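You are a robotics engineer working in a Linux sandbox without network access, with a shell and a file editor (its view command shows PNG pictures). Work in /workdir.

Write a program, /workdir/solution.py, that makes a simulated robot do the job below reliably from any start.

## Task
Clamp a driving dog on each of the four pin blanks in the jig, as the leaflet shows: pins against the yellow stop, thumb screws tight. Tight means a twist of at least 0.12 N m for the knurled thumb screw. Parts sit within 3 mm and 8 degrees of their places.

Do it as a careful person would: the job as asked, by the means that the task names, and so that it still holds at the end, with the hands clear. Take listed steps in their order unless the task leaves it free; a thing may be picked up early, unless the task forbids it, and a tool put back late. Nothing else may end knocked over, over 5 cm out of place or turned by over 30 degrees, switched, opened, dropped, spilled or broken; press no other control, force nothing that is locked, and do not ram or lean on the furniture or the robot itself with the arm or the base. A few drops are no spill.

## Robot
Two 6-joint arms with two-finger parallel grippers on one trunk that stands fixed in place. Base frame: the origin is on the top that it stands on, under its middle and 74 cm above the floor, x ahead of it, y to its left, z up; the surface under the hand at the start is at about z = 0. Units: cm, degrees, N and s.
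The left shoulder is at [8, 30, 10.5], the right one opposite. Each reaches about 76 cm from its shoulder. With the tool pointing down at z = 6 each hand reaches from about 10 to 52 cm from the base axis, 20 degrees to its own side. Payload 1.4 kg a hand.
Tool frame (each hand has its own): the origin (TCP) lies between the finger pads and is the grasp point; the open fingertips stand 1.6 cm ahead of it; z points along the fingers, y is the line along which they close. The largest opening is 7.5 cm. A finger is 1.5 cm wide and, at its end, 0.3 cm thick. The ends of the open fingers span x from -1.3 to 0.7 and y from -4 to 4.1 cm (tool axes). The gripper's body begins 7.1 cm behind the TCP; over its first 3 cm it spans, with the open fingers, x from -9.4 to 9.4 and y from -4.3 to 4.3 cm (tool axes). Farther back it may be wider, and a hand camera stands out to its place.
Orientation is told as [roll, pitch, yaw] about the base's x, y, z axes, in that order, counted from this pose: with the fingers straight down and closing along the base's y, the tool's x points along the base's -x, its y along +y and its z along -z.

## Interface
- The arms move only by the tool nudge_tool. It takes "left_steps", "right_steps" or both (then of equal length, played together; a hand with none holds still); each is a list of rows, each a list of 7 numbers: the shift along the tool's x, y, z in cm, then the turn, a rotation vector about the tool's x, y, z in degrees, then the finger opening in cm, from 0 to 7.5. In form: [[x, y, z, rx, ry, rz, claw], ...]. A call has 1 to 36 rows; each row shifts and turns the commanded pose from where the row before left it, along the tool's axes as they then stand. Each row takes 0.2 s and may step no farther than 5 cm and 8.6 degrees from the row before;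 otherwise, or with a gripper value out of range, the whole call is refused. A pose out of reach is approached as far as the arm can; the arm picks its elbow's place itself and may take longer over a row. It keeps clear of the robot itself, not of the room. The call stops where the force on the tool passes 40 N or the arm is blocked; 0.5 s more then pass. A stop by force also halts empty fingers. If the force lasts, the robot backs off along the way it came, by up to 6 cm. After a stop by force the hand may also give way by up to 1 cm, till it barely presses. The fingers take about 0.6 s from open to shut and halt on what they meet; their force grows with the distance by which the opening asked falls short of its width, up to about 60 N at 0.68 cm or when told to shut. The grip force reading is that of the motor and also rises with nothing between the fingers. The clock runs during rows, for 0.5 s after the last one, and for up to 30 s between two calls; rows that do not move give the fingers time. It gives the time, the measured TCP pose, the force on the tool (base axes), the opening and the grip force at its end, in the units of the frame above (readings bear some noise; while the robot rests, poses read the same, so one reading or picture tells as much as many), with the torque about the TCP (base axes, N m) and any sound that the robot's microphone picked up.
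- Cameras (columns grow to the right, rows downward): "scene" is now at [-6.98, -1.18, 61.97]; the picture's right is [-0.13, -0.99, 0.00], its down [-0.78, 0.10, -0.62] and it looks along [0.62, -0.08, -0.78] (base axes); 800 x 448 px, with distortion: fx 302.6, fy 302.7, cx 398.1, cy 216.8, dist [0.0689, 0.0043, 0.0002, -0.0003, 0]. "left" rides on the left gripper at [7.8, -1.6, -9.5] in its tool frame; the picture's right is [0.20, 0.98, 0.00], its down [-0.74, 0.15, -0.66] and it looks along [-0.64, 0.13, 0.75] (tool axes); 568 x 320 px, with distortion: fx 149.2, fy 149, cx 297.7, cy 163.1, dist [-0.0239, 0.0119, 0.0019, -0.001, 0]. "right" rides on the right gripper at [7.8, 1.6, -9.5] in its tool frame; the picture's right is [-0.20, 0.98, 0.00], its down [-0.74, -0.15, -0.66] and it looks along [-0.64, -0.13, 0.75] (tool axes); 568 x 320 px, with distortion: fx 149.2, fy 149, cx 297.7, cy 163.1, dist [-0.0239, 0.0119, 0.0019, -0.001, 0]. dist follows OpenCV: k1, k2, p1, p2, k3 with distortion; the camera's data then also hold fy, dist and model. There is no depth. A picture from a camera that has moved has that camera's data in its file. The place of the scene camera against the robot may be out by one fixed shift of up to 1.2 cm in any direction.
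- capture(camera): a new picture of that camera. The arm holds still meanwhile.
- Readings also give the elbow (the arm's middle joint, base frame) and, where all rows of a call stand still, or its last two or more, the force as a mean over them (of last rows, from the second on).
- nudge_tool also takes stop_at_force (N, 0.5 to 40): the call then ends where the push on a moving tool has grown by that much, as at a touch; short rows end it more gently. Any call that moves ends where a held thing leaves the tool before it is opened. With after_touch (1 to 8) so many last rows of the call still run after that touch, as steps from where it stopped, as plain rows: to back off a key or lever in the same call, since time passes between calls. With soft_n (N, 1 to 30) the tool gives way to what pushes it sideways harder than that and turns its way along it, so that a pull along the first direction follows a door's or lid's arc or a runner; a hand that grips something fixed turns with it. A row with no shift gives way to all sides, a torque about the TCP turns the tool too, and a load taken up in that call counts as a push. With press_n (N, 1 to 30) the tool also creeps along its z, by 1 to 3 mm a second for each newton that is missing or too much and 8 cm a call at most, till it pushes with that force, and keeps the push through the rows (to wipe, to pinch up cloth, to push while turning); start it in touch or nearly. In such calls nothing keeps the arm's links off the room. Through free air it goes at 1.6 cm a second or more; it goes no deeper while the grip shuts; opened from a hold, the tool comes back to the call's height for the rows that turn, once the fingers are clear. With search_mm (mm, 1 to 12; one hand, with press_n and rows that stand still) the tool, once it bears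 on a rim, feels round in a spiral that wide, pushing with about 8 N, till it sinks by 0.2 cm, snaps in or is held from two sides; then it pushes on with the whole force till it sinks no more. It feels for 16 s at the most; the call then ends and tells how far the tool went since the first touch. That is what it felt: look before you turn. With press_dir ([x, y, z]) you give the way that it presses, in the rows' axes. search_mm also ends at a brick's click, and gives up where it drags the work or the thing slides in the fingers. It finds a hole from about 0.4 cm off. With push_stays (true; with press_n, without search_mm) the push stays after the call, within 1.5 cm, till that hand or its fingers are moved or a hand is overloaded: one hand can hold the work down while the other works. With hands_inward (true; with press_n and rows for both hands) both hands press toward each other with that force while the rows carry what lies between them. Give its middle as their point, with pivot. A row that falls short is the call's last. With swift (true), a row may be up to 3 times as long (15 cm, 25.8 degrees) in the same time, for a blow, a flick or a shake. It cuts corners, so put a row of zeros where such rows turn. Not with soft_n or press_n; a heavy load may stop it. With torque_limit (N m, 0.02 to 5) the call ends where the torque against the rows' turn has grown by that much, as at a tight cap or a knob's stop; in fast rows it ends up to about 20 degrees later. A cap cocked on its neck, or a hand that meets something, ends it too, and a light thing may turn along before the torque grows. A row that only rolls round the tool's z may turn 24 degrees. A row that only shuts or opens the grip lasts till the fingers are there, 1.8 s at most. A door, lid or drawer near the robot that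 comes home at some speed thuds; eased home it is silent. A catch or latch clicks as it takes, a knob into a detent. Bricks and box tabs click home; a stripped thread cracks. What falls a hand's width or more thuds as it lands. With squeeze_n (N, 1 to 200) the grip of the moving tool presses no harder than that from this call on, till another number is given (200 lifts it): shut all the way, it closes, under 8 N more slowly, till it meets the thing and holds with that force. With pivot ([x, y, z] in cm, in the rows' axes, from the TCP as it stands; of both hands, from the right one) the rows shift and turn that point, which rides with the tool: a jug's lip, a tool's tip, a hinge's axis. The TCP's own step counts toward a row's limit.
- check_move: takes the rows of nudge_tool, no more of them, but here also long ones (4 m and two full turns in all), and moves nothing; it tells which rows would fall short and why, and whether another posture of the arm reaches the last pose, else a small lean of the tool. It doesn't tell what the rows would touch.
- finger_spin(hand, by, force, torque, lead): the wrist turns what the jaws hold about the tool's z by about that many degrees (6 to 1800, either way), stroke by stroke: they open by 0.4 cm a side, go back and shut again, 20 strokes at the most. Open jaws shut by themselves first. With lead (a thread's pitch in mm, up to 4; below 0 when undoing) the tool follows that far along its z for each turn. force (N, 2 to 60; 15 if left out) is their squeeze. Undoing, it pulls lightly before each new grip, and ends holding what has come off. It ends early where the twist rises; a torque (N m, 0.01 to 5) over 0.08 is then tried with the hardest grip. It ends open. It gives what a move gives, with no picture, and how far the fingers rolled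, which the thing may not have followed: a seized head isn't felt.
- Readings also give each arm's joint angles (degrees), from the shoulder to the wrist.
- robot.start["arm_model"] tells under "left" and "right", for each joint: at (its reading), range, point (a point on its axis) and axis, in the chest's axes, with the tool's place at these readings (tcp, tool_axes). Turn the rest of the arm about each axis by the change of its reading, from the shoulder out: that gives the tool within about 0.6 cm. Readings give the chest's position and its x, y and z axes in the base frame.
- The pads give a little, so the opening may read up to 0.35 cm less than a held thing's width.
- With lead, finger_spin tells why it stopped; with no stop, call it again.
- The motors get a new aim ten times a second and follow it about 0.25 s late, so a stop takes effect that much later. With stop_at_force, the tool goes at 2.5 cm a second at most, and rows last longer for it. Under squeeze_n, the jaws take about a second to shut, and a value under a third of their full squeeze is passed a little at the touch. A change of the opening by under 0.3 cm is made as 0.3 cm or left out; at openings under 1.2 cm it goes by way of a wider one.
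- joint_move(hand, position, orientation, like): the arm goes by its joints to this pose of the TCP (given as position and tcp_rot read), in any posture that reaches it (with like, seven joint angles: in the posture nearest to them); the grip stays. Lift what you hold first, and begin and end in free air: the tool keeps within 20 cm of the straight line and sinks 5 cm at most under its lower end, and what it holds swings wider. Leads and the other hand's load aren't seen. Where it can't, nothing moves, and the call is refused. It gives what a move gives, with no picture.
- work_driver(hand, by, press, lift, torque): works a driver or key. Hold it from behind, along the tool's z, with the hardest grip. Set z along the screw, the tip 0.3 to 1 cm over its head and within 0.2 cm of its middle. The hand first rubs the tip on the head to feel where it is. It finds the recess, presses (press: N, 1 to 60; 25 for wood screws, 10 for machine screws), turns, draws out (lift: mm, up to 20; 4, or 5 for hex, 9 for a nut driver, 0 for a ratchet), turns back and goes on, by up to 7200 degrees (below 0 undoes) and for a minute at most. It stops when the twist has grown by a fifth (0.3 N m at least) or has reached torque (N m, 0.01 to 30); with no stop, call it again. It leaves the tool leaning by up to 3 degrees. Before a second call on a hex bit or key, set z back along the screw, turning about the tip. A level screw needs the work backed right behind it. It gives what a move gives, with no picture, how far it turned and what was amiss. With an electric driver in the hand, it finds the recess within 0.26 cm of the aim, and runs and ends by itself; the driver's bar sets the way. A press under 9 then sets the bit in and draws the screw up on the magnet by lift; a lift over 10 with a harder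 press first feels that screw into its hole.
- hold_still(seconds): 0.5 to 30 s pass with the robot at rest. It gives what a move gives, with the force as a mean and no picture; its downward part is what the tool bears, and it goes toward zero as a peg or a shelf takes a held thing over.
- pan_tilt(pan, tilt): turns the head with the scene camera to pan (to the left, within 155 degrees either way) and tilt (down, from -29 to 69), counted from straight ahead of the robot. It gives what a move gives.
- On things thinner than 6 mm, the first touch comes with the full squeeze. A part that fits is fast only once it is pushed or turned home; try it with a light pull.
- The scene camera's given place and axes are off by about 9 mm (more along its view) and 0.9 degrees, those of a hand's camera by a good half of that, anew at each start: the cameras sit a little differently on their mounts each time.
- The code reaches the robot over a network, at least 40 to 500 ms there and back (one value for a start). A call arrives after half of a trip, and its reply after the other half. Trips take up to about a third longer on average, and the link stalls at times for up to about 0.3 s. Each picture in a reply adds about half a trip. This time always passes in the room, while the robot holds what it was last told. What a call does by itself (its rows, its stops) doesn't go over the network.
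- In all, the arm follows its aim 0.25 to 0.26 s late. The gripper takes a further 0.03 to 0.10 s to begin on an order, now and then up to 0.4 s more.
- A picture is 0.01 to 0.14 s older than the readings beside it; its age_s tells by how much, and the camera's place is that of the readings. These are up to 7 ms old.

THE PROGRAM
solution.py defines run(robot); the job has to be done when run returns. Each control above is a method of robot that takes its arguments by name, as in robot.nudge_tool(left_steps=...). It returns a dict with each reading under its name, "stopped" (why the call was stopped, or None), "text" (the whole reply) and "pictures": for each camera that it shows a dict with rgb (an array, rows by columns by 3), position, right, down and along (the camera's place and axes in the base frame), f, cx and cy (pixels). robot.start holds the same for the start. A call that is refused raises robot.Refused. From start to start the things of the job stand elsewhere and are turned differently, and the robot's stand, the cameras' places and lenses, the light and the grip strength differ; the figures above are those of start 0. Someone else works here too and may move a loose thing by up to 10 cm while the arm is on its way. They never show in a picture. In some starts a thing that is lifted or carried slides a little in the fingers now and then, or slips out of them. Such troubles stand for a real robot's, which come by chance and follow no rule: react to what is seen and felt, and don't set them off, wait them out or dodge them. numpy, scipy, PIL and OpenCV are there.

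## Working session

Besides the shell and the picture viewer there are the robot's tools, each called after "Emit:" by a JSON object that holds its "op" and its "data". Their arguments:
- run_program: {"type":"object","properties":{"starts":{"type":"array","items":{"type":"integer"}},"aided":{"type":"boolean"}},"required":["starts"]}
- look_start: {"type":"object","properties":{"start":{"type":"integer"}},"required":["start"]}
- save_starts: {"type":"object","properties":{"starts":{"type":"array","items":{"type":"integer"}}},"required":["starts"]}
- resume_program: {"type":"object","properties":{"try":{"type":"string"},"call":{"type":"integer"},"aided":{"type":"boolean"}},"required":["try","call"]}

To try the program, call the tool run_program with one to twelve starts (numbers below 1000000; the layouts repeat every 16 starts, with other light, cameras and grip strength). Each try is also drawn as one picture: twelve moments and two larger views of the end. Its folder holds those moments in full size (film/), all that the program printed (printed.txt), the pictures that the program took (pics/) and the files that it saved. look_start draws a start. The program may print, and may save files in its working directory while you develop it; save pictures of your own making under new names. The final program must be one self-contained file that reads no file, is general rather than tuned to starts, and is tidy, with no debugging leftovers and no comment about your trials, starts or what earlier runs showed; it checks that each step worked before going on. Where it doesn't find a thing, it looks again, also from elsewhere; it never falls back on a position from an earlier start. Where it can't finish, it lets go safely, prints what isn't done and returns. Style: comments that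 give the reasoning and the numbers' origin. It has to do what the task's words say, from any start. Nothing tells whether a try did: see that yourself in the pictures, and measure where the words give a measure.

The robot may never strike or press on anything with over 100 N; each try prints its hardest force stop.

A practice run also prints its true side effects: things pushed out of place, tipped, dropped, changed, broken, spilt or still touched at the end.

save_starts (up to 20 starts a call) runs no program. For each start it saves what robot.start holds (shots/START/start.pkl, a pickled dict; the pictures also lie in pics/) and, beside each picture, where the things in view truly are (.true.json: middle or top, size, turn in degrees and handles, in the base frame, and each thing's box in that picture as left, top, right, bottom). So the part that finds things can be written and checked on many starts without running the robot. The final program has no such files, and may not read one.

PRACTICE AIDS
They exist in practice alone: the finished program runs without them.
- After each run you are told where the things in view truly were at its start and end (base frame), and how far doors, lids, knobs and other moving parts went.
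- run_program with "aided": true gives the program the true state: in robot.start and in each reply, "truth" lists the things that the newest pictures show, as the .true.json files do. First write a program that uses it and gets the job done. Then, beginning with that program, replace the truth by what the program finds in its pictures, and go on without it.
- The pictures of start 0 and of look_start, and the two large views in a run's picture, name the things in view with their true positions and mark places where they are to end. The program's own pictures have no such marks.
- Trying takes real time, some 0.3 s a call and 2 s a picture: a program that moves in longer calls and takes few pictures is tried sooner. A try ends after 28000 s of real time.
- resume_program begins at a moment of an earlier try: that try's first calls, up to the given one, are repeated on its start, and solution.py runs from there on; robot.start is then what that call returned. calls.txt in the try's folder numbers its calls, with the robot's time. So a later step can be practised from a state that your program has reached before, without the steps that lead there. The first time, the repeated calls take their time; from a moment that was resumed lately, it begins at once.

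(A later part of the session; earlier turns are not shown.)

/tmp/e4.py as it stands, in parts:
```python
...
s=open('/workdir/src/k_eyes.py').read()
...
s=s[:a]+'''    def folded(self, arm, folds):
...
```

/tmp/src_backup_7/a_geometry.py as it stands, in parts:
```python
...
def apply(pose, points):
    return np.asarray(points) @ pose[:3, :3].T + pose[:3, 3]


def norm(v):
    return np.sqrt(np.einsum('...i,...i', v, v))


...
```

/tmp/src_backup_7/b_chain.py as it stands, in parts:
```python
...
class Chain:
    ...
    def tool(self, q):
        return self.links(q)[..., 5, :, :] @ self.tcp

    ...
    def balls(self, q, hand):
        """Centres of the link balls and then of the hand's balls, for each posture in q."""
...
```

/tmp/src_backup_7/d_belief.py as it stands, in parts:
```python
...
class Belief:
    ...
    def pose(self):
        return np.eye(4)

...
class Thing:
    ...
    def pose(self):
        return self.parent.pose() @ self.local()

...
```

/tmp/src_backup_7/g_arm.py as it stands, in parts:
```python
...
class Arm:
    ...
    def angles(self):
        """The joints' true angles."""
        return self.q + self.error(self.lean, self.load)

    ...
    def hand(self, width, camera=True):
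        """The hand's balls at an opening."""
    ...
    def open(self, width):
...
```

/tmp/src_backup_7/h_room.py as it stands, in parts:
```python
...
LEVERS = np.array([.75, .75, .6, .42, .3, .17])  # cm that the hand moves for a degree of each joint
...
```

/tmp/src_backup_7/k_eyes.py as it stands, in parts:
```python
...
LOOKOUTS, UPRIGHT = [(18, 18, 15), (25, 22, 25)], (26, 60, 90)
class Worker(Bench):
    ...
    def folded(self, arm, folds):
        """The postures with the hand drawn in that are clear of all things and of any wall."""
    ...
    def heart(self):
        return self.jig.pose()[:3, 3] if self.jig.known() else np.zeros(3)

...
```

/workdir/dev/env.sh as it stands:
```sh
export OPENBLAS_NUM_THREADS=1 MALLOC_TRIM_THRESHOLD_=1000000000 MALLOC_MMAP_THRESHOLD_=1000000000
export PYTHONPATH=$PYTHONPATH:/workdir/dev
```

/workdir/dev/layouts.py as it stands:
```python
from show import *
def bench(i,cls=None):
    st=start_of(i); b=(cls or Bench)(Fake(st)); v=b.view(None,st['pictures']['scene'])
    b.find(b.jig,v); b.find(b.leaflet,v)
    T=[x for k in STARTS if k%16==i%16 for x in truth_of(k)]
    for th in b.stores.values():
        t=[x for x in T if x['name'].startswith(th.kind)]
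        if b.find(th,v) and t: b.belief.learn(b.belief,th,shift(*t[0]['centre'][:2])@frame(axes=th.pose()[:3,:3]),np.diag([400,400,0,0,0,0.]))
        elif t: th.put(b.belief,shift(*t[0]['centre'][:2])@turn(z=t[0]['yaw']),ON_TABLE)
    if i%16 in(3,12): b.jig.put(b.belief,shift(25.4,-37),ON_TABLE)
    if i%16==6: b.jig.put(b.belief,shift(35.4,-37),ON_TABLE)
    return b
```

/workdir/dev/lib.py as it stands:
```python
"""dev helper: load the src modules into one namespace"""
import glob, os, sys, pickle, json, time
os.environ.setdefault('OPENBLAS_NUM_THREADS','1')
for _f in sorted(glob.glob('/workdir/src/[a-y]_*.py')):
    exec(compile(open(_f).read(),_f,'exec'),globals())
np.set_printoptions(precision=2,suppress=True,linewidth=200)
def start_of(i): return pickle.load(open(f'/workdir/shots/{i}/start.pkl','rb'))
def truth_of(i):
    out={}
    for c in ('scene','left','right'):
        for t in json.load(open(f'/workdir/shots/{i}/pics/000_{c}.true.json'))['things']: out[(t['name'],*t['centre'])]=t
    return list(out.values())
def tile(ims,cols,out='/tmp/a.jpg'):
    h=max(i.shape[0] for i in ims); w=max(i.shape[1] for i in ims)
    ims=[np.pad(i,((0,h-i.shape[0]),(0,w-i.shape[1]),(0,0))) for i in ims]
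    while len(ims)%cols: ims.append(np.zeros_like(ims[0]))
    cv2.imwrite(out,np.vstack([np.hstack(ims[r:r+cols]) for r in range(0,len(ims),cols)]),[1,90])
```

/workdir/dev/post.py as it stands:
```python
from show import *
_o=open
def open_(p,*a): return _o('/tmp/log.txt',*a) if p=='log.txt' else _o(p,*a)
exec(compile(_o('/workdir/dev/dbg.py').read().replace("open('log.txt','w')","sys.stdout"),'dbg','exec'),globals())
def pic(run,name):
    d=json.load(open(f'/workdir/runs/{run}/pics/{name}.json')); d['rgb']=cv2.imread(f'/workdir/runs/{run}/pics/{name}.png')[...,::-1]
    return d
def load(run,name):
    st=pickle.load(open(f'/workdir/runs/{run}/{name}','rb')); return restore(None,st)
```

View /workdir/runs/035_start311/film.png

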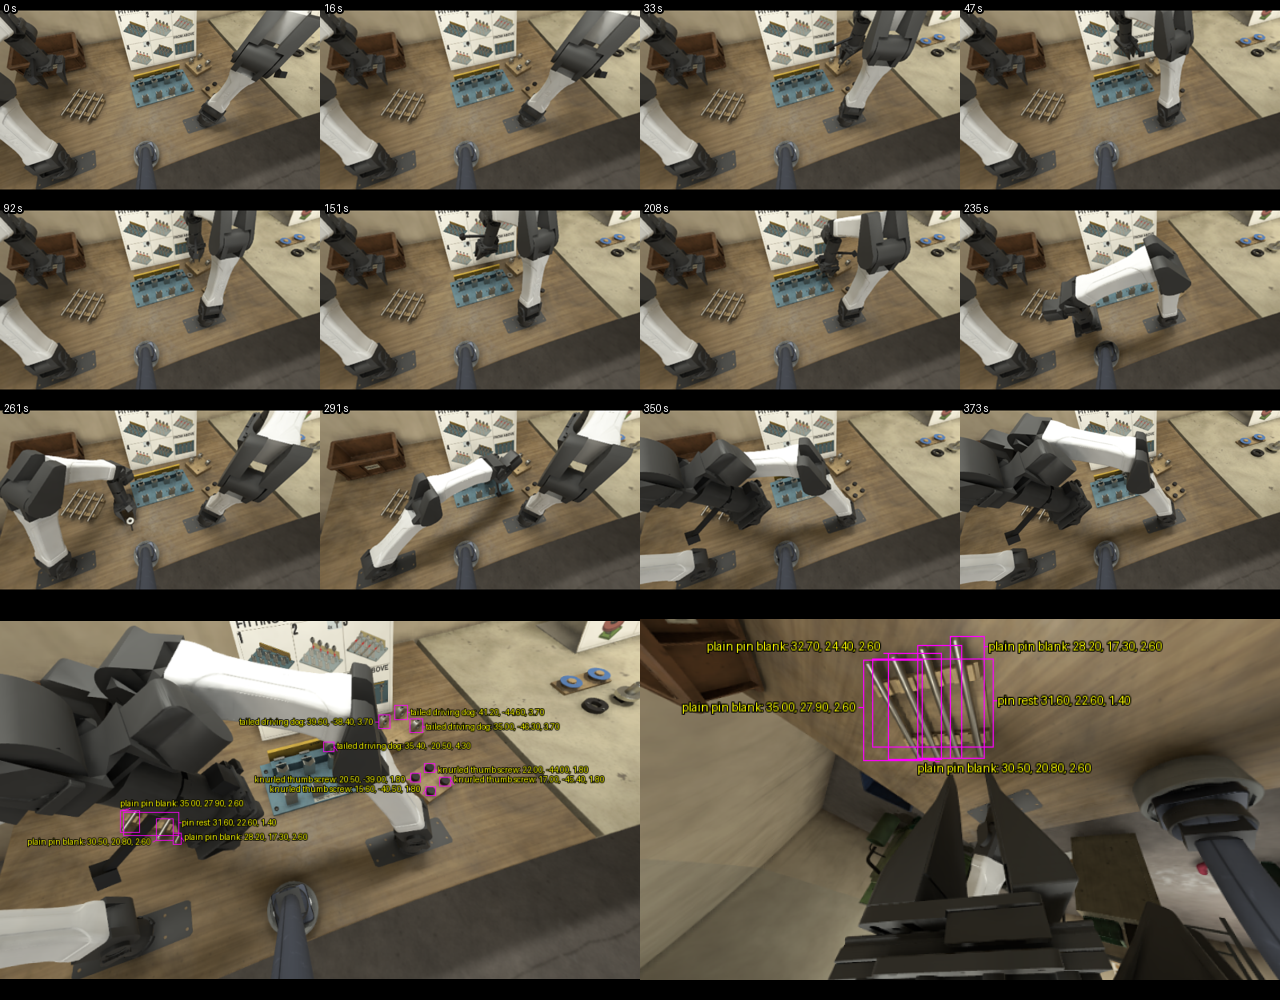

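```bash
cd /workdir; for s in 305 308 309 310; do echo "== $s"; awk '/^DROP dog/{f=1} /GAVE UP/{f=0} f' runs/035_start$s/log.txt | grep -E '^(DROP|PLAN|HUNT|FOUND|STOPOVER|RECOVER)|TRUTH|grip' | sed "s/'size': \[[^]]*\], //; s/, 'box.*//; s/  */ /g" | uniq | cut -c1-170 | head -44; done
```

```text
== 305
DROP dog 1.0 [ 35.51 -13.55 12.3 ]
RECOVER dev drop ['fit_next', 'fit_next', 'place', 'insert', 'br']
HUNT dog [ 35.51 -13.55 12.3 ]
 TRUTH {'centre': [29.6, -5.8, 1.5], 'yaw': -11.0, 'tilt': 90, 'foot_top_z': [0.8, 2.2]}
FOUND dog [30.02 -6.73 1.52] tilt 90.0
STOPOVER right w 0.6 z [ 0.03 -0.01 -1. ] -> [15.95 1.07 0.69] [ 0.71 -0.71 0. ]
 TRUTH {'centre': [29.6, -5.8, 1.5], 'yaw': -11.0, 'tilt': 90, 'foot_top_z': [0.8, 2.2]}
 grip 0.59
 TRUTH {'centre': [29.6, -5.7, 5.6], 'yaw': -10.0, 'tilt': 90, 'foot_top_z': [4.9, 6.4]}
 TRUTH {'centre': [14.2, 1.6, 5.4], 'yaw': 44.0, 'tilt': 92, 'foot_top_z': [4.6, 6.2]}
 TRUTH {'centre': [14.3, 1.7, 5.7], 'yaw': 45.0, 'tilt': 92, 'foot_top_z': [4.8, 6.5]}
 TRUTH {'centre': [14.6, 1.5, 0.7], 'yaw': 43.0, 'tilt': 90, 'foot_top_z': [0.0, 1.4]}
STOPOVER left w 3.4 z [ 0. -0.01 -1. ] -> [15.64 -0.67 0.69] [0.71 0.71 0. ]
 TRUTH {'centre': [14.6, 1.5, 0.7], 'yaw': 43.0, 'tilt': 90, 'foot_top_z': [0.0, 1.4]}
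 grip 3.31
 TRUTH {'centre': [14.6, 1.6, 5.0], 'yaw': 43.0, 'tilt': 90, 'foot_top_z': [4.3, 5.7]}
 TRUTH {'centre': [14.8, -1.3, 5.2], 'yaw': 135.0, 'tilt': 89, 'foot_top_z': [4.4, 6.0]}
 TRUTH {'centre': [14.5, -1.6, 5.3], 'yaw': 135.0, 'tilt': 89, 'foot_top_z': [4.5, 6.0]}
 TRUTH {'centre': [14.5, -1.8, 0.7], 'yaw': 134.0, 'tilt': 90, 'foot_top_z': [0.0, 1.4]}
PLAN dog 3 -> 3.5 left w=3.4 hold [-1.38 0. 0.22] z [-0.38 -0.32 -0.87]
 TRUTH {'centre': [14.5, -1.8, 0.7], 'yaw': 134.0, 'tilt': 90, 'foot_top_z': [0.0, 1.4]}
 TRUTH {'centre': [34.5, -50.3, 3.7], 'yaw': -92.0, 'tilt': 0, 'foot_top_z': [0.4, 6.9]}
 TRUTH {'centre': [41.2, -44.2, 3.7], 'yaw': -92.0, 'tilt': 0, 'foot_top_z': [0.4, 6.9]}
 TRUTH {'centre': [40.9, -50.6, 3.7], 'yaw': -92.0, 'tilt': 0, 'foot_top_z': [0.4, 6.9]}
 TRUTH {'centre': [14.5, -1.8, 0.7], 'yaw': 134.0, 'tilt': 90, 'foot_top_z': [0.0, 1.4]}
 TRUTH {'centre': [34.5, -50.3, 3.7], 'yaw': -92.0, 'tilt': 0, 'foot_top_z': [0.4, 6.9]}
 TRUTH {'centre': [41.2, -44.2, 3.7], 'yaw': -92.0, 'tilt': 0, 'foot_top_z': [0.4, 6.9]}
 TRUTH {'centre': [40.9, -50.6, 3.7], 'yaw': -92.0, 'tilt': 0, 'foot_top_z': [0.4, 6.9]}
 grip 3.12
RECOVER left arm: stopped in row 8 (left hand): the held thing left the tool; the commanded pose is now the measured one ['fit_next', 'fit_next', 'fetch', 'take', 'lift',
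HUNT dog [15.35 -0.64 5.4 ]
 TRUTH {'centre': [16.2, -2.2, 0.7], 'yaw': 89.0, 'tilt': 90, 'foot_top_z': [0.0, 1.4]}
 TRUTH {'centre': [34.5, -50.3, 3.7], 'yaw': -92.0, 'tilt': 0, 'foot_top_z': [0.4, 6.9]}
 TRUTH {'centre': [41.2, -44.2, 3.7], 'yaw': -92.0, 'tilt': 0, 'foot_top_z': [0.4, 6.9]}
 TRUTH {'centre': [40.9, -50.6, 3.7], 'yaw': -92.0, 'tilt': 0, 'foot_top_z': [0.4, 6.9]}
 TRUTH {'centre': [16.2, -2.2, 0.7], 'yaw': 89.0, 'tilt': 90, 'foot_top_z': [0.0, 1.4]}
 TRUTH {'centre': [34.5, -50.3, 3.7], 'yaw': -92.0, 'tilt': 0, 'foot_top_z': [0.4, 6.9]}
 TRUTH {'centre': [41.2, -44.2, 3.7], 'yaw': -92.0, 'tilt': 0, 'foot_top_z': [0.4, 6.9]}
 TRUTH {'centre': [40.9, -50.6, 3.7], 'yaw': -92.0, 'tilt': 0, 'foot_top_z': [0.4, 6.9]}
 TRUTH {'centre': [16.2, -2.2, 0.7], 'yaw': 89.0, 'tilt': 90, 'foot_top_z': [0.0, 1.4]}
 TRUTH {'centre': [34.5, -50.3, 3.7], 'yaw': -92.0, 'tilt': 0, 'foot_top_z': [0.4, 6.9]}
 TRUTH {'centre': [41.2, -44.2, 3.7], 'yaw': -92.0, 'tilt': 0, 'foot_top_z': [0.4, 6.9]}
 TRUTH {'centre': [40.9, -50.6, 3.7], 'yaw': -92.0, 'tilt': 0, 'foot_top_z': [0.4, 6.9]}
 TRUTH {'centre': [16.2, -2.2, 0.7], 'yaw': 89.0, 'tilt': 90, 'foot_top_z': [0.0, 1.4]}
== 308
DROP dog 0.1 [ 33.83 -38.71 10.9 ]
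RECOVER dev drop ['fit_next', 'fit_next', 'place', 'insert', 'br']
HUNT dog [ 33.83 -38.71 10.9 ]
 TRUTH {'centre': [35.3, -43.9, 4.1], 'yaw': -34.0, 'tilt': 72, 'foot_top_z': [1.6, 6.6]}
FOUND dog [ 36.81 -44.69 4.52] tilt 71.0
STOPOVER right w 0.6 z [ 0.17 -0.1 -0.98] -> [13.99 -9.18 1.72] [0.67 0.67 0.33]
 TRUTH {'centre': [35.3, -43.9, 4.1], 'yaw': -34.0, 'tilt': 72, 'foot_top_z': [1.6, 6.6]}
 grip 1.36
RECOVER the dog is not where the fingers shut, to 1.36 cm ['fit_next', 'fit_next', 'fetch', 'errand_for', 'turn_over', 'take', 'clasp', 'squeeze']
 TRUTH {'centre': [35.2, -43.9, 4.1], 'yaw': -33.0, 'tilt': 72, 'foot_top_z': [1.6, 6.6]}
STOPOVER right w 0.6 z [ 0.17 -0.11 -0.98] -> [14.29 -7.04 1.72] [0.67 0.67 0.33]
 TRUTH {'centre': [35.2, -43.9, 4.1], 'yaw': -33.0, 'tilt': 72, 'foot_top_z': [1.6, 6.6]}
 grip 1.36
RECOVER the dog is not where the fingers shut, to 1.36 cm ['fit_next', 'fit_next', 'fetch', 'errand_for', 'turn_over', 'take', 'clasp', 'squeeze']
 TRUTH {'centre': [35.3, -43.9, 4.1], 'yaw': -33.0, 'tilt': 72, 'foot_top_z': [1.6, 6.6]}
STOPOVER right w 0.6 z [ 0.27 -0.18 -0.95] -> [15.93 -1.52 1.72] [0.67 0.67 0.33]
 TRUTH {'centre': [35.3, -43.9, 4.1], 'yaw': -33.0, 'tilt': 72, 'foot_top_z': [1.6, 6.6]}
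 grip 1.36
RECOVER the dog is not where the fingers shut, to 1.36 cm ['fit_next', 'fit_next', 'fetch', 'errand_for', 'turn_over', 'take', 'clasp', 'squeeze']
 TRUTH {'centre': [35.3, -43.9, 4.1], 'yaw': -33.0, 'tilt': 72, 'foot_top_z': [1.6, 6.6]}
== 309
DROP dog 0.7 [ 32.52 -30.17 13.99]
RECOVER dev drop ['fit_next', 'fit_next', 'place', 'insert', 'br']
HUNT dog [ 32.52 -30.17 13.99]
 TRUTH {'centre': [29.2, -32.3, 1.5], 'yaw': 26.0, 'tilt': 90, 'foot_top_z': [0.8, 2.2]}
FOUND dog [ 28.3 -31.06 1.5 ] tilt 88.0
STOPOVER right w 3.4 z [ 0.03 -0.09 -1. ] -> [13.65 -9.47 0.69] [ 0.71 -0.71 0. ]
 TRUTH {'centre': [29.2, -32.3, 1.5], 'yaw': 26.0, 'tilt': 90, 'foot_top_z': [0.8, 2.2]}
 grip 3.3
 TRUTH {'centre': [29.1, -32.3, 5.8], 'yaw': 26.0, 'tilt': 90, 'foot_top_z': [5.1, 6.6]}
 TRUTH {'centre': [12.9, -8.6, 5.2], 'yaw': -142.0, 'tilt': 91, 'foot_top_z': [4.4, 6.0]}
 TRUTH {'centre': [13.2, -8.8, 5.4], 'yaw': -141.0, 'tilt': 90, 'foot_top_z': [4.7, 6.1]}
 TRUTH {'centre': [13.0, -8.8, 0.7], 'yaw': -142.0, 'tilt': 90, 'foot_top_z': [0.0, 1.4]}
STOPOVER right w 3.4 z [-0.15 0.2 -0.97] -> [15.67 6.96 0.69] [-0. -1. 0.]
 TRUTH {'centre': [13.0, -8.8, 0.7], 'yaw': -142.0, 'tilt': 90, 'foot_top_z': [0.0, 1.4]}
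 grip 3.1
 TRUTH {'centre': [13.1, -8.7, 5.1], 'yaw': -142.0, 'tilt': 90, 'foot_top_z': [4.4, 5.8]}
 TRUTH {'centre': [16.0, 8.1, 5.1], 'yaw': -179.0, 'tilt': 90, 'foot_top_z': [4.4, 5.8]}
 TRUTH {'centre': [15.8, 7.9, 5.0], 'yaw': -180.0, 'tilt': 90, 'foot_top_z': [4.3, 5.8]}
 TRUTH {'centre': [15.8, 8.1, 0.7], 'yaw': -180.0, 'tilt': 90, 'foot_top_z': [0.0, 1.4]}
STOPOVER right w 3.4 z [ 0.18 0.68 -0.71] -> [22.32 10.95 0.69] [-0. -1. 0.]
 TRUTH {'centre': [15.8, 8.1, 0.7], 'yaw': -180.0, 'tilt': 90, 'foot_top_z': [0.0, 1.4]}
 grip 3.29
 TRUTH {'centre': [15.7, 7.9, 5.0], 'yaw': -180.0, 'tilt': 89, 'foot_top_z': [4.2, 5.7]}
 TRUTH {'centre': [22.5, 11.8, 4.6], 'yaw': 179.0, 'tilt': 89, 'foot_top_z': [3.8, 5.4]}
 TRUTH {'centre': [22.6, 12.0, 5.0], 'yaw': 180.0, 'tilt': 89, 'foot_top_z': [4.2, 5.7]}
 TRUTH {'centre': [22.5, 12.1, 0.7], 'yaw': 179.0, 'tilt': 90, 'foot_top_z': [0.0, 1.4]}
RECOVER no arm can bring a dog to an open station ['fit_next', 'fit_next', 'fetch']
STOPOVER right w 3.4 z [ 0.2 0.69 -0.7 ] -> [14.63 3.25 0.69] [-0. -1. 0.]
 TRUTH {'centre': [22.5, 12.1, 0.7], 'yaw': 179.0, 'tilt': 90, 'foot_top_z': [0.0, 1.4]}
 grip 3.29
 TRUTH {'centre': [22.4, 11.8, 4.7], 'yaw': 179.0, 'tilt': 89, 'foot_top_z': [3.9, 5.4]}
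 TRUTH {'centre': [14.7, 4.1, 4.9], 'yaw': 180.0, 'tilt': 88, 'foot_top_z': [4.0, 5.7]}
 TRUTH {'centre': [14.6, 4.0, 5.2], 'yaw': 180.0, 'tilt': 88, 'foot_top_z': [4.4, 6.0]}
 TRUTH {'centre': [14.8, 4.4, 0.7], 'yaw': 180.0, 'tilt': 90, 'foot_top_z': [0.0, 1.4]}
STOPOVER right w 3.4 z [ 0.01 0.39 -0.92] -> [14.57 -5.18 0.69] [-0. -1. 0.]
 TRUTH {'centre': [14.8, 4.4, 0.7], 'yaw': 180.0, 'tilt': 90, 'foot_top_z': [0.0, 1.4]}
 grip 3.1
 TRUTH {'centre': [14.7, 4.3, 5.0], 'yaw': 180.0, 'tilt': 90, 'foot_top_z': [4.3, 5.8]}
 TRUTH {'centre': [14.9, -4.3, 5.3], 'yaw': -180.0, 'tilt': 89, 'foot_top_z': [4.5, 6.1]}
 TRUTH {'centre': [14.8, -4.1, 5.3], 'yaw': -180.0, 'tilt': 91, 'foot_top_z': [4.6, 6.1]}
 TRUTH {'centre': [14.6, -4.2, 0.7], 'yaw': -180.0, 'tilt': 90, 'foot_top_z': [0.0, 1.4]}
STOPOVER right w 3.4 z [ 0.06 0.25 -0.97] -> [12.86 0.66 0.69] [ 0.71 -0.71 0. ]
 TRUTH {'centre': [14.6, -4.2, 0.7], 'yaw': -180.0, 'tilt': 90, 'foot_top_z': [0.0, 1.4]}
 grip 3.29
== 310
DROP dog 0.7 [ 37.58 -34.95 14.55]
RECOVER dev drop ['fit_next', 'fit_next', 'place', 'insert', 'br']
HUNT dog [ 37.58 -34.95 14.55]
 TRUTH {'centre': [45.8, -28.7, 0.7], 'yaw': -179.0, 'tilt': 90, 'foot_top_z': [0.0, 1.4]}
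 TRUTH {'centre': [35.6, -65.2, 3.7], 'yaw': -89.0, 'tilt': 0, 'foot_top_z': [0.4, 6.9]}
 TRUTH {'centre': [41.9, -58.7, 3.7], 'yaw': -89.0, 'tilt': 0, 'foot_top_z': [0.4, 6.9]}
 TRUTH {'centre': [42.0, -65.1, 3.7], 'yaw': -89.0, 'tilt': 0, 'foot_top_z': [0.4, 6.9]}
 TRUTH {'centre': [45.8, -28.7, 0.7], 'yaw': -179.0, 'tilt': 90, 'foot_top_z': [0.0, 1.4]}
FOUND dog [ 44.73 -30.05 0.68] tilt 89.0
RECOVER the dog lies where no hand gets at it ['fit_next', 'fit_next', 'fetch', 'errand_for', 'turn_over', 'stopover']
```

```bash
cd /workdir; cat dev/dry.py; cat dev/show.py | head -40; ls shots
```

```text
"""dry run: ideal joints, no pictures; tests the planning on the saved layouts"""
from layouts import *
class Ideal:
    class Refused(Exception): pass
    def __init__(s,st): s.start=st
def dry(i,kinds=('dog','pin','screw')):
    t0=time.time(); j=bench(i,Supervisor); LEAFS={}
    worst=[9,None]; rows=[0]; EXT=np.zeros(4)
    def move(self,postures,**k):
        postures=np.array(postures); assert np.isfinite(postures).all()
        rows[0]+=len(postures)+4
        c=Room(j,self,self.width,[p for k in j.parts.values() for p in k if norm((p.pose()-self.pose())[:3,3])<8]).clearance(postures).min()
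        if c<worst[0]: worst[:]=round(c,2),[sys._getframe(k).f_code.co_name for k in (1,2,3,4)],self.side,postures[[0,-1]].round().tolist(),sum(map(len,j.done.values()))
        EXT[:]=np.maximum(EXT,extent(*self.balls(postures,self.hand(self.width))).max(0)[::6])
        e=extent(*self.balls(postures,self.hand(self.width))).max(0)[18]
        if self.chain.tool(postures[-1])[2,3]>52: print(' UP'+self.side[0],postures[-1].round().astype(int),end='')
        if c<0 or (e>47.7 and i%16 in(0,2,14,15)): print('\n  !!',round(c,1),round(e,1),self.side,[sys._getframe(k).f_code.co_name for k in (1,2,3,4,5)],postures[[0,-1]].round().tolist())
        self.q=postures[-1]; self.twist=.1
        if self.claw==0 and not self.held:
            j.n+=1; self.twist=.5*(j.n>2)
        if self.held and self.held.kind=='pin' and len(postures)==9 and k.get('hold')==2: pass
    Arm.move=move; Arm.error=lambda s,l,w:np.zeros(6); Arm.relax=lambda s:None; Arm.trim=lambda s,*a,**k:0
    def op(s,w): s.held=None; s.width=s.claw=w
    def grip(s,f): s.width=j.w; s.claw=0; return j.w
    Arm.open=op; Arm.grip=grip
    Job.look=lambda s,*a:None; Job.see_held=lambda s,*a,**k:True; Job.see_home=lambda s,*a:None; Job.spot=lambda s,*a,**k:True
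    def reach(s,g): j.w=g.width; j.n=0; Handler.reach(s,g)
    Job.reach=reach
    def tg(s,arms,screw):
        r=TG(s,arms,screw); screw.nominal[2,3]=SCREWED_HOME; print(f' t{r[0].arm.side[0]}{len(r[1])}/{angle(r[1][0][:3,2],-UP):.0f}',end=''); return r
    def sg(s,*a):
        r=SG(s,*a); print(f' s{r[0].arm.side[0]}{r[1]:.1f}',end=''); return r
    def pl(s,parts):
        r=PL(s,parts)
        if not r: print(' NOPLAN',end=''); return r
        g,y=r; print(f' | {g.arm.side[0]}{STATIONS.index(y)} l{angle((g.part.pose()@g.hold)[:3,2],-UP):.0f}',end=''); return g,y
    Job.turning_grasp,Job.sliding_grasp,Job.plan=tg,sg,pl
    print('layout',i,'leaflet',j.leaflet.known())
    try:
        for kind in kinds:
            print('  ',kind,end='')
            while len(j.done[kind])<4: j.fit_next(kind)
            print()
        j.finish()
    except Trouble as e:
        import traceback; print('\n   TROUBLE',e,[f.name for f in traceback.extract_tb(e.__traceback__)])
    print('   ext +x+y-x-y',EXT.round(1),'worst',worst[0],worst[1][2:],'rows',rows[0],'time',round(time.time()-t0),flush=True)
    return j
TG,SG,PL=Job.turning_grasp,Job.sliding_grasp,Job.plan
if __name__=='__main__':
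    for i in sys.argv[1:]: dry(int(i))
from lib import *
def draw(view,items,s=2,crop=None,flip=None):
    """items: (group, fit-or-None, colour)"""
    im=cv2.resize(np.clip(view.image[...,::-1]*1.15,0,255).astype(np.uint8),None,fx=s,fy=s,interpolation=cv2.INTER_CUBIC)
    for g,f,col in items:
        P,S=view.outline(g,max(1.,4/s))
        M=f.pose if f is not None and f.count else inv(view.eye.pose())@g[0].pose()
        for u in view.pixels(apply(M,P)):
            cv2.circle(im,tuple(np.rint(((u+.5)*s-.5)*16).astype(int)),12,col,-1,cv2.LINE_AA,4)
    if crop: x,y,w,h=[int(v) for v in crop]; im=im[max(0,y*s):(y+h)*s,max(0,x*s):(x+w)*s]
    return im[::-1,::-1].copy() if (view.size[1]==320 if flip is None else flip) else im
class Fake:
    def __init__(s,st): s.start=st
STARTS=sorted(int(d) for d in os.listdir('/workdir/shots'))
0
1
10
11
12
13
14
15
16
17
18
19
2
21
22
23
25
26
28
29
3
30
31
32
34
35
38
4
44
46
47
5
6
7
8
9
```

```bash
cd /workdir; cat dev/layouts.py; cat dev/lib.py; . dev/env.sh; python - <<'EOF'
import json,glob,numpy as np,collections
L=collections.defaultdict(dict)
for f in glob.glob('/workdir/shots/*/pics/*.true.json'):
    i=int(f.split('/')[3])%16
    for t in json.load(open(f))['things']:
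        if t['name'] in('dog block','pin rest','screw block','leaflet','brown crate'): L[i][t['name']]=(*t['centre'][:2],t['yaw'])
for i in sorted(L):
    if i in (0,2,14,15): J=(43,-5.4,-90)
    elif i in(3,12): J=(25.4,-37,0)
    elif i==6: J=(35.4,-37,0)
    else: J=(35.4,-17,0)
    a=np.radians(J[2]); R=np.array([[np.cos(a),np.sin(a)],[-np.sin(a),np.cos(a)]])
    print(i,J,' '.join(f"{k[:5]} {(R@(np.array(L[i][k][:2])-J[:2])).round(1)} {(L[i][k][2]-J[2]+180)%360-180:.0f}" for k in ('dog block','pin rest','screw block','leaflet','brown crate') if k in L[i]))
EOF
```

```text
from show import *
def bench(i,cls=None):
    st=start_of(i); b=(cls or Bench)(Fake(st)); v=b.view(None,st['pictures']['scene'])
    b.find(b.jig,v); b.find(b.leaflet,v)
    T=[x for k in STARTS if k%16==i%16 for x in truth_of(k)]
    for th in b.stores.values():
        t=[x for x in T if x['name'].startswith(th.kind)]
        if b.find(th,v) and t: b.belief.learn(b.belief,th,shift(*t[0]['centre'][:2])@frame(axes=th.pose()[:3,:3]),np.diag([400,400,0,0,0,0.]))
        elif t: th.put(b.belief,shift(*t[0]['centre'][:2])@turn(z=t[0]['yaw']),ON_TABLE)
    if i%16 in(3,12): b.jig.put(b.belief,shift(25.4,-37),ON_TABLE)
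    if i%16==6: b.jig.put(b.belief,shift(35.4,-37),ON_TABLE)
    return b
"""dev helper: load the src modules into one namespace"""
import glob, os, sys, pickle, json, time
os.environ.setdefault('OPENBLAS_NUM_THREADS','1')
for _f in sorted(glob.glob('/workdir/src/[a-y]_*.py')):
    exec(compile(open(_f).read(),_f,'exec'),globals())
np.set_printoptions(precision=2,suppress=True,linewidth=200)
def start_of(i): return pickle.load(open(f'/workdir/shots/{i}/start.pkl','rb'))
def truth_of(i):
    out={}
    for c in ('scene','left','right'):
        for t in json.load(open(f'/workdir/shots/{i}/pics/000_{c}.true.json'))['things']: out[(t['name'],*t['centre'])]=t
    return list(out.values())
def tile(ims,cols,out='/tmp/a.jpg'):
    h=max(i.shape[0] for i in ims); w=max(i.shape[1] for i in ims)
    ims=[np.pad(i,((0,h-i.shape[0]),(0,w-i.shape[1]),(0,0))) for i in ims]
    while len(ims)%cols: ims.append(np.zeros_like(ims[0]))
    cv2.imwrite(out,np.vstack([np.hstack(ims[r:r+cols]) for r in range(0,len(ims),cols)]),[1,90])
0 (43, -5.4, -90) dog b [  1.4 -25.4] -86 pin r [-12.1  31.2] -58 screw [-19.6 -19.2] -118 leafl [24.  21.5] -69
1 (35.4, -17, 0) dog b [  2.4 -30.3] -92 pin r [-6.8 36.9] -83 screw [ -9.9 -24.7] -92 brown [31.6 52.5] -87
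2 (43, -5.4, -90) dog b [  3.7 -29.4] -80 pin r [-8.9 31.5] -59 screw [-21.4 -13. ] -73
3 (25.4, -37, 0) dog b [  2.  -25.9] -73 pin r [-4.2 30.1] -97 leafl [ 23.8 -10.6] -92 brown [31.6 52.5] -87
4 (35.4, -17, 0) dog b [  2.1 -26.5] -67 pin r [-2.  42.6] -73 screw [-13.3 -23.9] -80 brown [31.6 52.5] -87
5 (35.4, -17, 0) dog b [  0.6 -23.9] -95 pin r [-0.7 40.9] -82 screw [-13.6 -26. ] -73 brown [31.6 52.5] -87
6 (35.4, -37, 0) dog b [  3.4 -25. ] -89 pin r [-1.2 27.6] -115 leafl [21.8  5. ] -87 brown [31.6 52.5] -87
7 (35.4, -17, 0) dog b [  1.9 -25.3] -75 pin r [-3.8 39.6] -123 screw [-16.6 -25.2] -73 brown [31.6 52.5] -87
8 (35.4, -17, 0) dog b [  2.9 -28.3] -77 pin r [-9.2 43.4] -117 screw [-17.7 -22.7] -92 brown [31.6 52.5] -87
9 (35.4, -17, 0) dog b [  2.3 -25.4] -102 pin r [-6.6 39.8] -118 screw [-11.6 -23.8] -111 brown [31.6 52.5] -87
10 (35.4, -17, 0) dog b [  1.8 -30.6] -98 pin r [-4.2 40.1] -82 screw [-13.6 -26.4] -65 brown [31.6 52.5] -87
11 (35.4, -17, 0) dog b [  1.9 -26.7] -107 pin r [-8.2 44.6] -67 screw [-18.1 -25.9] -79 brown [31.6 52.5] -87
12 (25.4, -37, 0) dog b [  1.9 -26.1] -102 pin r [-5.  30.1] -102 screw [-15.3 -22.2] -89 brown [31.6 52.5] -87
13 (35.4, -17, 0) dog b [  1.5 -24.4] -95 pin r [-2.7 36.7] -100 screw [-14.4 -27.7] -116 brown [31.6 52.5] -87
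14 (43, -5.4, -90) dog b [  4.7 -29.7] -76 pin r [-16.5  30.8] -71 screw [-20.7 -20.5] -90
15 (43, -5.4, -90) dog b [  3.4 -26.2] -95 pin r [-19.   31.9] -101 screw [-21.6 -20.8] -82 leafl [18.1 11.4] -84
```

```bash
cd /workdir; . dev/env.sh; ls runs/035_start311/*.pkl | head -8; cat > /tmp/t.py <<'EOF'
from post import *
import glob
f=sorted(glob.glob('/workdir/runs/035_start311/trouble*.pkl'),key=lambda s:int(s.split('trouble')[1][:-4]))
j=load('035_start311',f[1].split('/')[-1])
L,R=j.arms
print(L.angles(),R.angles(),L.pose()[:3,3],R.pose()[:3,3])
a,ra=L.balls(L.angles(),L.hand(L.width)); b,rb=R.balls(R.angles(),R.hand(R.width))
d=norm(a[:,None]-b)-ra[:,None]-rb; i,k=np.unravel_index(d.argmin(),d.shape); print('gap',d.min(),i,k,a[i],b[k],len(a))
places=np.array([j.heart(),j.parts['pin'][0].pose()[:3,3],apply(j.jig.pose(),(-5,-3.5,0))])
R.q=np.array([0,20,80,70,90,0.])
P=j.folded(L,LOOKOUTS+[UPRIGHT])
c,r=L.balls(P,L.hand(L.width)[::3])
away=c[:,7:,None]-places*(1,1,0); away[...,2]=np.maximum(away[...,2]-32,0)
room=(norm(away)-r[7:,None]).min((1,2))
aw=L.chain.tool(P)[:,None,:3,3]-places*(1,1,0); aw[...,2]=np.maximum(aw[...,2]-32,0)
for p,x,y in zip(P,room,norm(aw).min(1)): print(p.round(),x.round(1),y.round(1),norm((p-[79,53.6,45,55.9,150,70.7])*LEVERS).round())
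EOF
python /tmp/t.py | grep -v SAVED
```

```text
runs/035_start311/dog0.pkl
runs/035_start311/dog0_1.pkl
runs/035_start311/pin0.pkl
runs/035_start311/rec.pkl
runs/035_start311/trouble113.pkl
runs/035_start311/trouble115.pkl
runs/035_start311/trouble117.pkl
runs/035_start311/trouble119.pkl
[ 80.3  -15.86  95.59  74.2   90.14   0.4 ] [ 69.11  35.7   64.41  61.66  84.88 -79.42] [10.38  5.54 22.34] [26.25 15.   10.42]
gap -0.6483445638481458 116 9 [13.84  2.48 33.29] [17.54  1.07 36.43] 132
[ 80. -23. 109.  79.  90.   1.] 14.0 19.2 73.0
[ 80. -15.  96.  74.  90.   0.] 15.5 20.9 64.0
[ 70. -23. 109.  79.  90.   0.] 10.9 16.1 74.0
[ 70. -15.  96.  74.  90.   0.] 11.5 16.9 65.0
[ 60. -23. 109.  79.  90.  -0.] 7.4 13.0 75.0
[ 60. -15.  96.  74.  90.  -0.] 7.4 12.7 66.0
[ 50. -23. 109.  79.  90.  -0.] 3.5 10.2 77.0
[ 50. -15.  96.  74.  89.  -0.] 3.4 8.4 68.0
[ 39. -23. 109.  79.  89.  -1.] -0.8 8.1 79.0
[ 39. -15.  96.  74.  89.  -0.] -0.6 4.0 71.0
[ 29. -23. 109.  79.  89.  -1.] 1.0 7.4 82.0
[ 29. -15.  96.  74.  89.  -1.] 1.7 0.5 74.0
[ 19. -23. 109.  79.  89.  -1.] -0.4 8.4 86.0
[ 19. -15.  96.  74.  89.  -1.] -0.4 4.8 78.0
[  9. -23. 109.  79.  89.  -1.] 3.8 10.7 90.0
[  9. -15.  96.  74.  89.  -1.] 3.9 9.1 83.0
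[ -2. -23. 109.  79.  89.  -1.] 7.7 13.5 95.0
[ -1. -15.  96.  74.  89.  -1.] 8.2 13.4 88.0
[-12. -23. 109.  79.  89.  -2.] 11.2 16.6 100.0
```

```bash
cd /workdir; awk '/^DROP pin/{f=1} f' runs/035_start307/log.txt | grep -E '^(DROP|PLAN|HUNT|FOUND|STOPOVER|RECOVER|-- view)|leaflet|STOPPED|TEXT' | sed "s/  */ /g" | cut -c1-150 | awk '/^-- view/{v=$0;next} {print v " || " $0; v=""}' | head -70
```

```text
 || DROP pin 0.7 [ 24.97 -28.78 13.25]
 || RECOVER dev drop ['fit_next', 'fit_next', 'place', 'lay', 'br']
 || HUNT pin [ 24.97 -28.78 13.25]
-- view 31 right call 82 [ 27.99 -19.68 9.39] || FOUND pin [ 27.92 -22.98 1.46] tilt 90.0
 || STOPOVER right w 1.2 z [ 0. -0. -1.] -> [ 5.98 -5.5 0.6 ] [0. 0. 1.]
-- view 37 right call 100 [ 9.59 -10.5 5.05] || RECOVER that is out of reach of the right arm ['fit_next', 'fit_next', 'fetch', 'errand_for', 'turn_over', 'lay', 'br', 'bring', 'straight', 'glide', 
-- view 41 right call 112 [ 26.57 -13.24 8.08] || PLAN pin 3 -> 3.5 right w=1.2 hold [-1.37 0. 0.98] z [ 0.13 -0.02 -0.99]
-- view 47 right call 129 [ 21.63 -34.02 9.47] ||  TEXT right hand out of reach, approached as far as the arm can: row 4 (row 4: the arm would meet the robot's body; short by 0.5 cm and 0.0 degrees)
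-- view 62 right call 186 [ 19.4 -35.07 11.16] || PLAN screw 2 -> 3.5 right w=2.18 hold [0.22 0.08 0.98] z [ 0.02 -0.13 -0.99]
-- view 66 right call 197 [ 8.42 -53.92 6.62] || DROP screw 1.0 [ 26.37 -33.68 14.36]
 || RECOVER dev drop ['fit_next', 'fit_next', 'place', 'insert', 'br']
 || HUNT screw [ 26.37 -33.68 14.36]
-- view 76 right call 223 [ 23.45 -19.32 8.17] || RECOVER the screw that was lost is not found ['fit_next', 'hunt']
 || HUNT screw [ 26.37 -33.68 1. ]
-- view 86 right call 245 [ 42.96 -37.18 8.71] || RECOVER the screw that was lost is not found ['fit_next', 'hunt']
 || HUNT screw [ 26.37 -33.68 1. ]
-- view 96 right call 266 [ 27.75 -41.43 13.29] || RECOVER the screw that was lost is not found ['fit_next', 'hunt']
```

```bash
cd /workdir; grep -E 'find leaflet' runs/035_start307/log.txt; for d in runs/03[1245]_*; do echo "$(basename $d) $(( ${d##*start} % 16 )) $(grep -E 'find leaflet' $d/log.txt | sed 's/find leaflet//; s/  */ /g' | tr '\n' ';')"; done | sort -k2n | cut -c1-120
```

```text
   find leaflet False  
   find leaflet False  
034_start224 0  False ; True [ 66.91 -28.72] -161.4;
035_start304 0  True [ 65.29 -29.22] -158.9;
031_start209 1  True [55.68 -7.31] -83.0;
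032_start209 1  True [55.88 -7.3 ] -82.9;
034_start225 1  True [56.34 -7.29] -81.9;
035_start305 1  True [55.39 -7.41] -82.7;
031_start210 2  True [105.54 -3.57] -146.5;
034_start226 2  True [107.38 -2.97] -146.4;
035_start306 2  True [105.65 -4.43] -146.9;
031_start211 3  True [ 49.28 -48.5 ] -92.1;
032_start211 3  True [ 49.48 -48.63] -92.2;
034_start227 3  True [ 49.4 -46.73] -91.4;
035_start307 3  False ; False ;
031_start212 4  True [ 57.6 -11.95] -90.8;
034_start228 4  True [ 56.65 -12.95] -89.7;
035_start308 4  True [ 58.15 -13.04] -91.3;
031_start213 5  True [ 60.96 -17.94] -103.0;
034_start229 5  True [ 62.38 -18.26] -101.9;
035_start309 5  True [ 62.71 -18.73] -102.5;
031_start214 6  True [ 58.31 -33.48] -88.8;
034_start230 6  True [ 58.17 -29.96] -86.6;
035_start310 6  True [ 59.9 -31.35] -87.4;
031_start215 7  True [ 57.38 -24.02] -92.2;
034_start231 7  True [ 58.16 -24.01] -90.8;
035_start311 7  True [ 57.47 -26.13] -91.5;
032_start216 8  True [ 54.56 -14.03] -97.1;
034_start232 8  True [ 55.62 -13.31] -96.8;
031_start201 9  True [ 59.78 -16.22] -81.0;
032_start217 9  True [ 60.6 -17.96] -81.3;
034_start233 9  True [ 60.06 -16.84] -82.5;
031_start202 10  True [ 56.02 -15.6 ] -83.1;
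032_start218 10  True [ 56.87 -17.16] -83.6;
031_start203 11  True [ 59.89 -23.67] -84.8;
032_start219 11  True [ 58.77 -23.42] -85.3;
031_start204 12  True [ 48.57 -27.12] -81.8;
032_start204 12  True [ 48.79 -27.17] -81.8;
032_start220 12  True [ 48.92 -27.41] -82.9;
034_start236 12  True [ 48.57 -27.7 ] -82.4;
031_start205 13  True [ 57.07 -10.16] -83.8;
032_start205 13  True [ 57.29 -10.23] -83.7;
032_start221 13  True [ 57.26 -10.48] -81.9;
032_start222 14  False ; False ;
032_start223 15  True [ 55.94 -23.88] -173.4;
034_start239 15  True [ 55.2 -22.34] -172.7;
```

```bash
cd /workdir; . dev/env.sh; ls runs/032_start222/pics | head -12; ls runs/035_start307/pics | head -12; python - <<'EOF'
from lib import *
import glob
ims=[]
for r in ('032_start222','035_start307'):
    fs=sorted(glob.glob(f'/workdir/runs/{r}/pics/*scene.png'))[:2]
    ims+=[cv2.imread(f) for f in fs]
    print(fs)
tile(ims,2)
EOF
```

```text
000_left.json
000_left.png
000_right.json
000_right.png
000_scene.json
000_scene.png
003_scene.json
003_scene.png
008_right.json
008_right.png
011_right.json
011_right.png
000_left.json
000_left.png
000_right.json
000_right.png
000_scene.json
000_scene.png
003_scene.json
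003_scene.png
008_right.json
008_right.png
011_right.json
011_right.png
['/workdir/runs/032_start222/pics/000_scene.png', '/workdir/runs/032_start222/pics/003_scene.png']
['/workdir/runs/035_start307/pics/000_scene.png', '/workdir/runs/035_start307/pics/003_scene.png']
```

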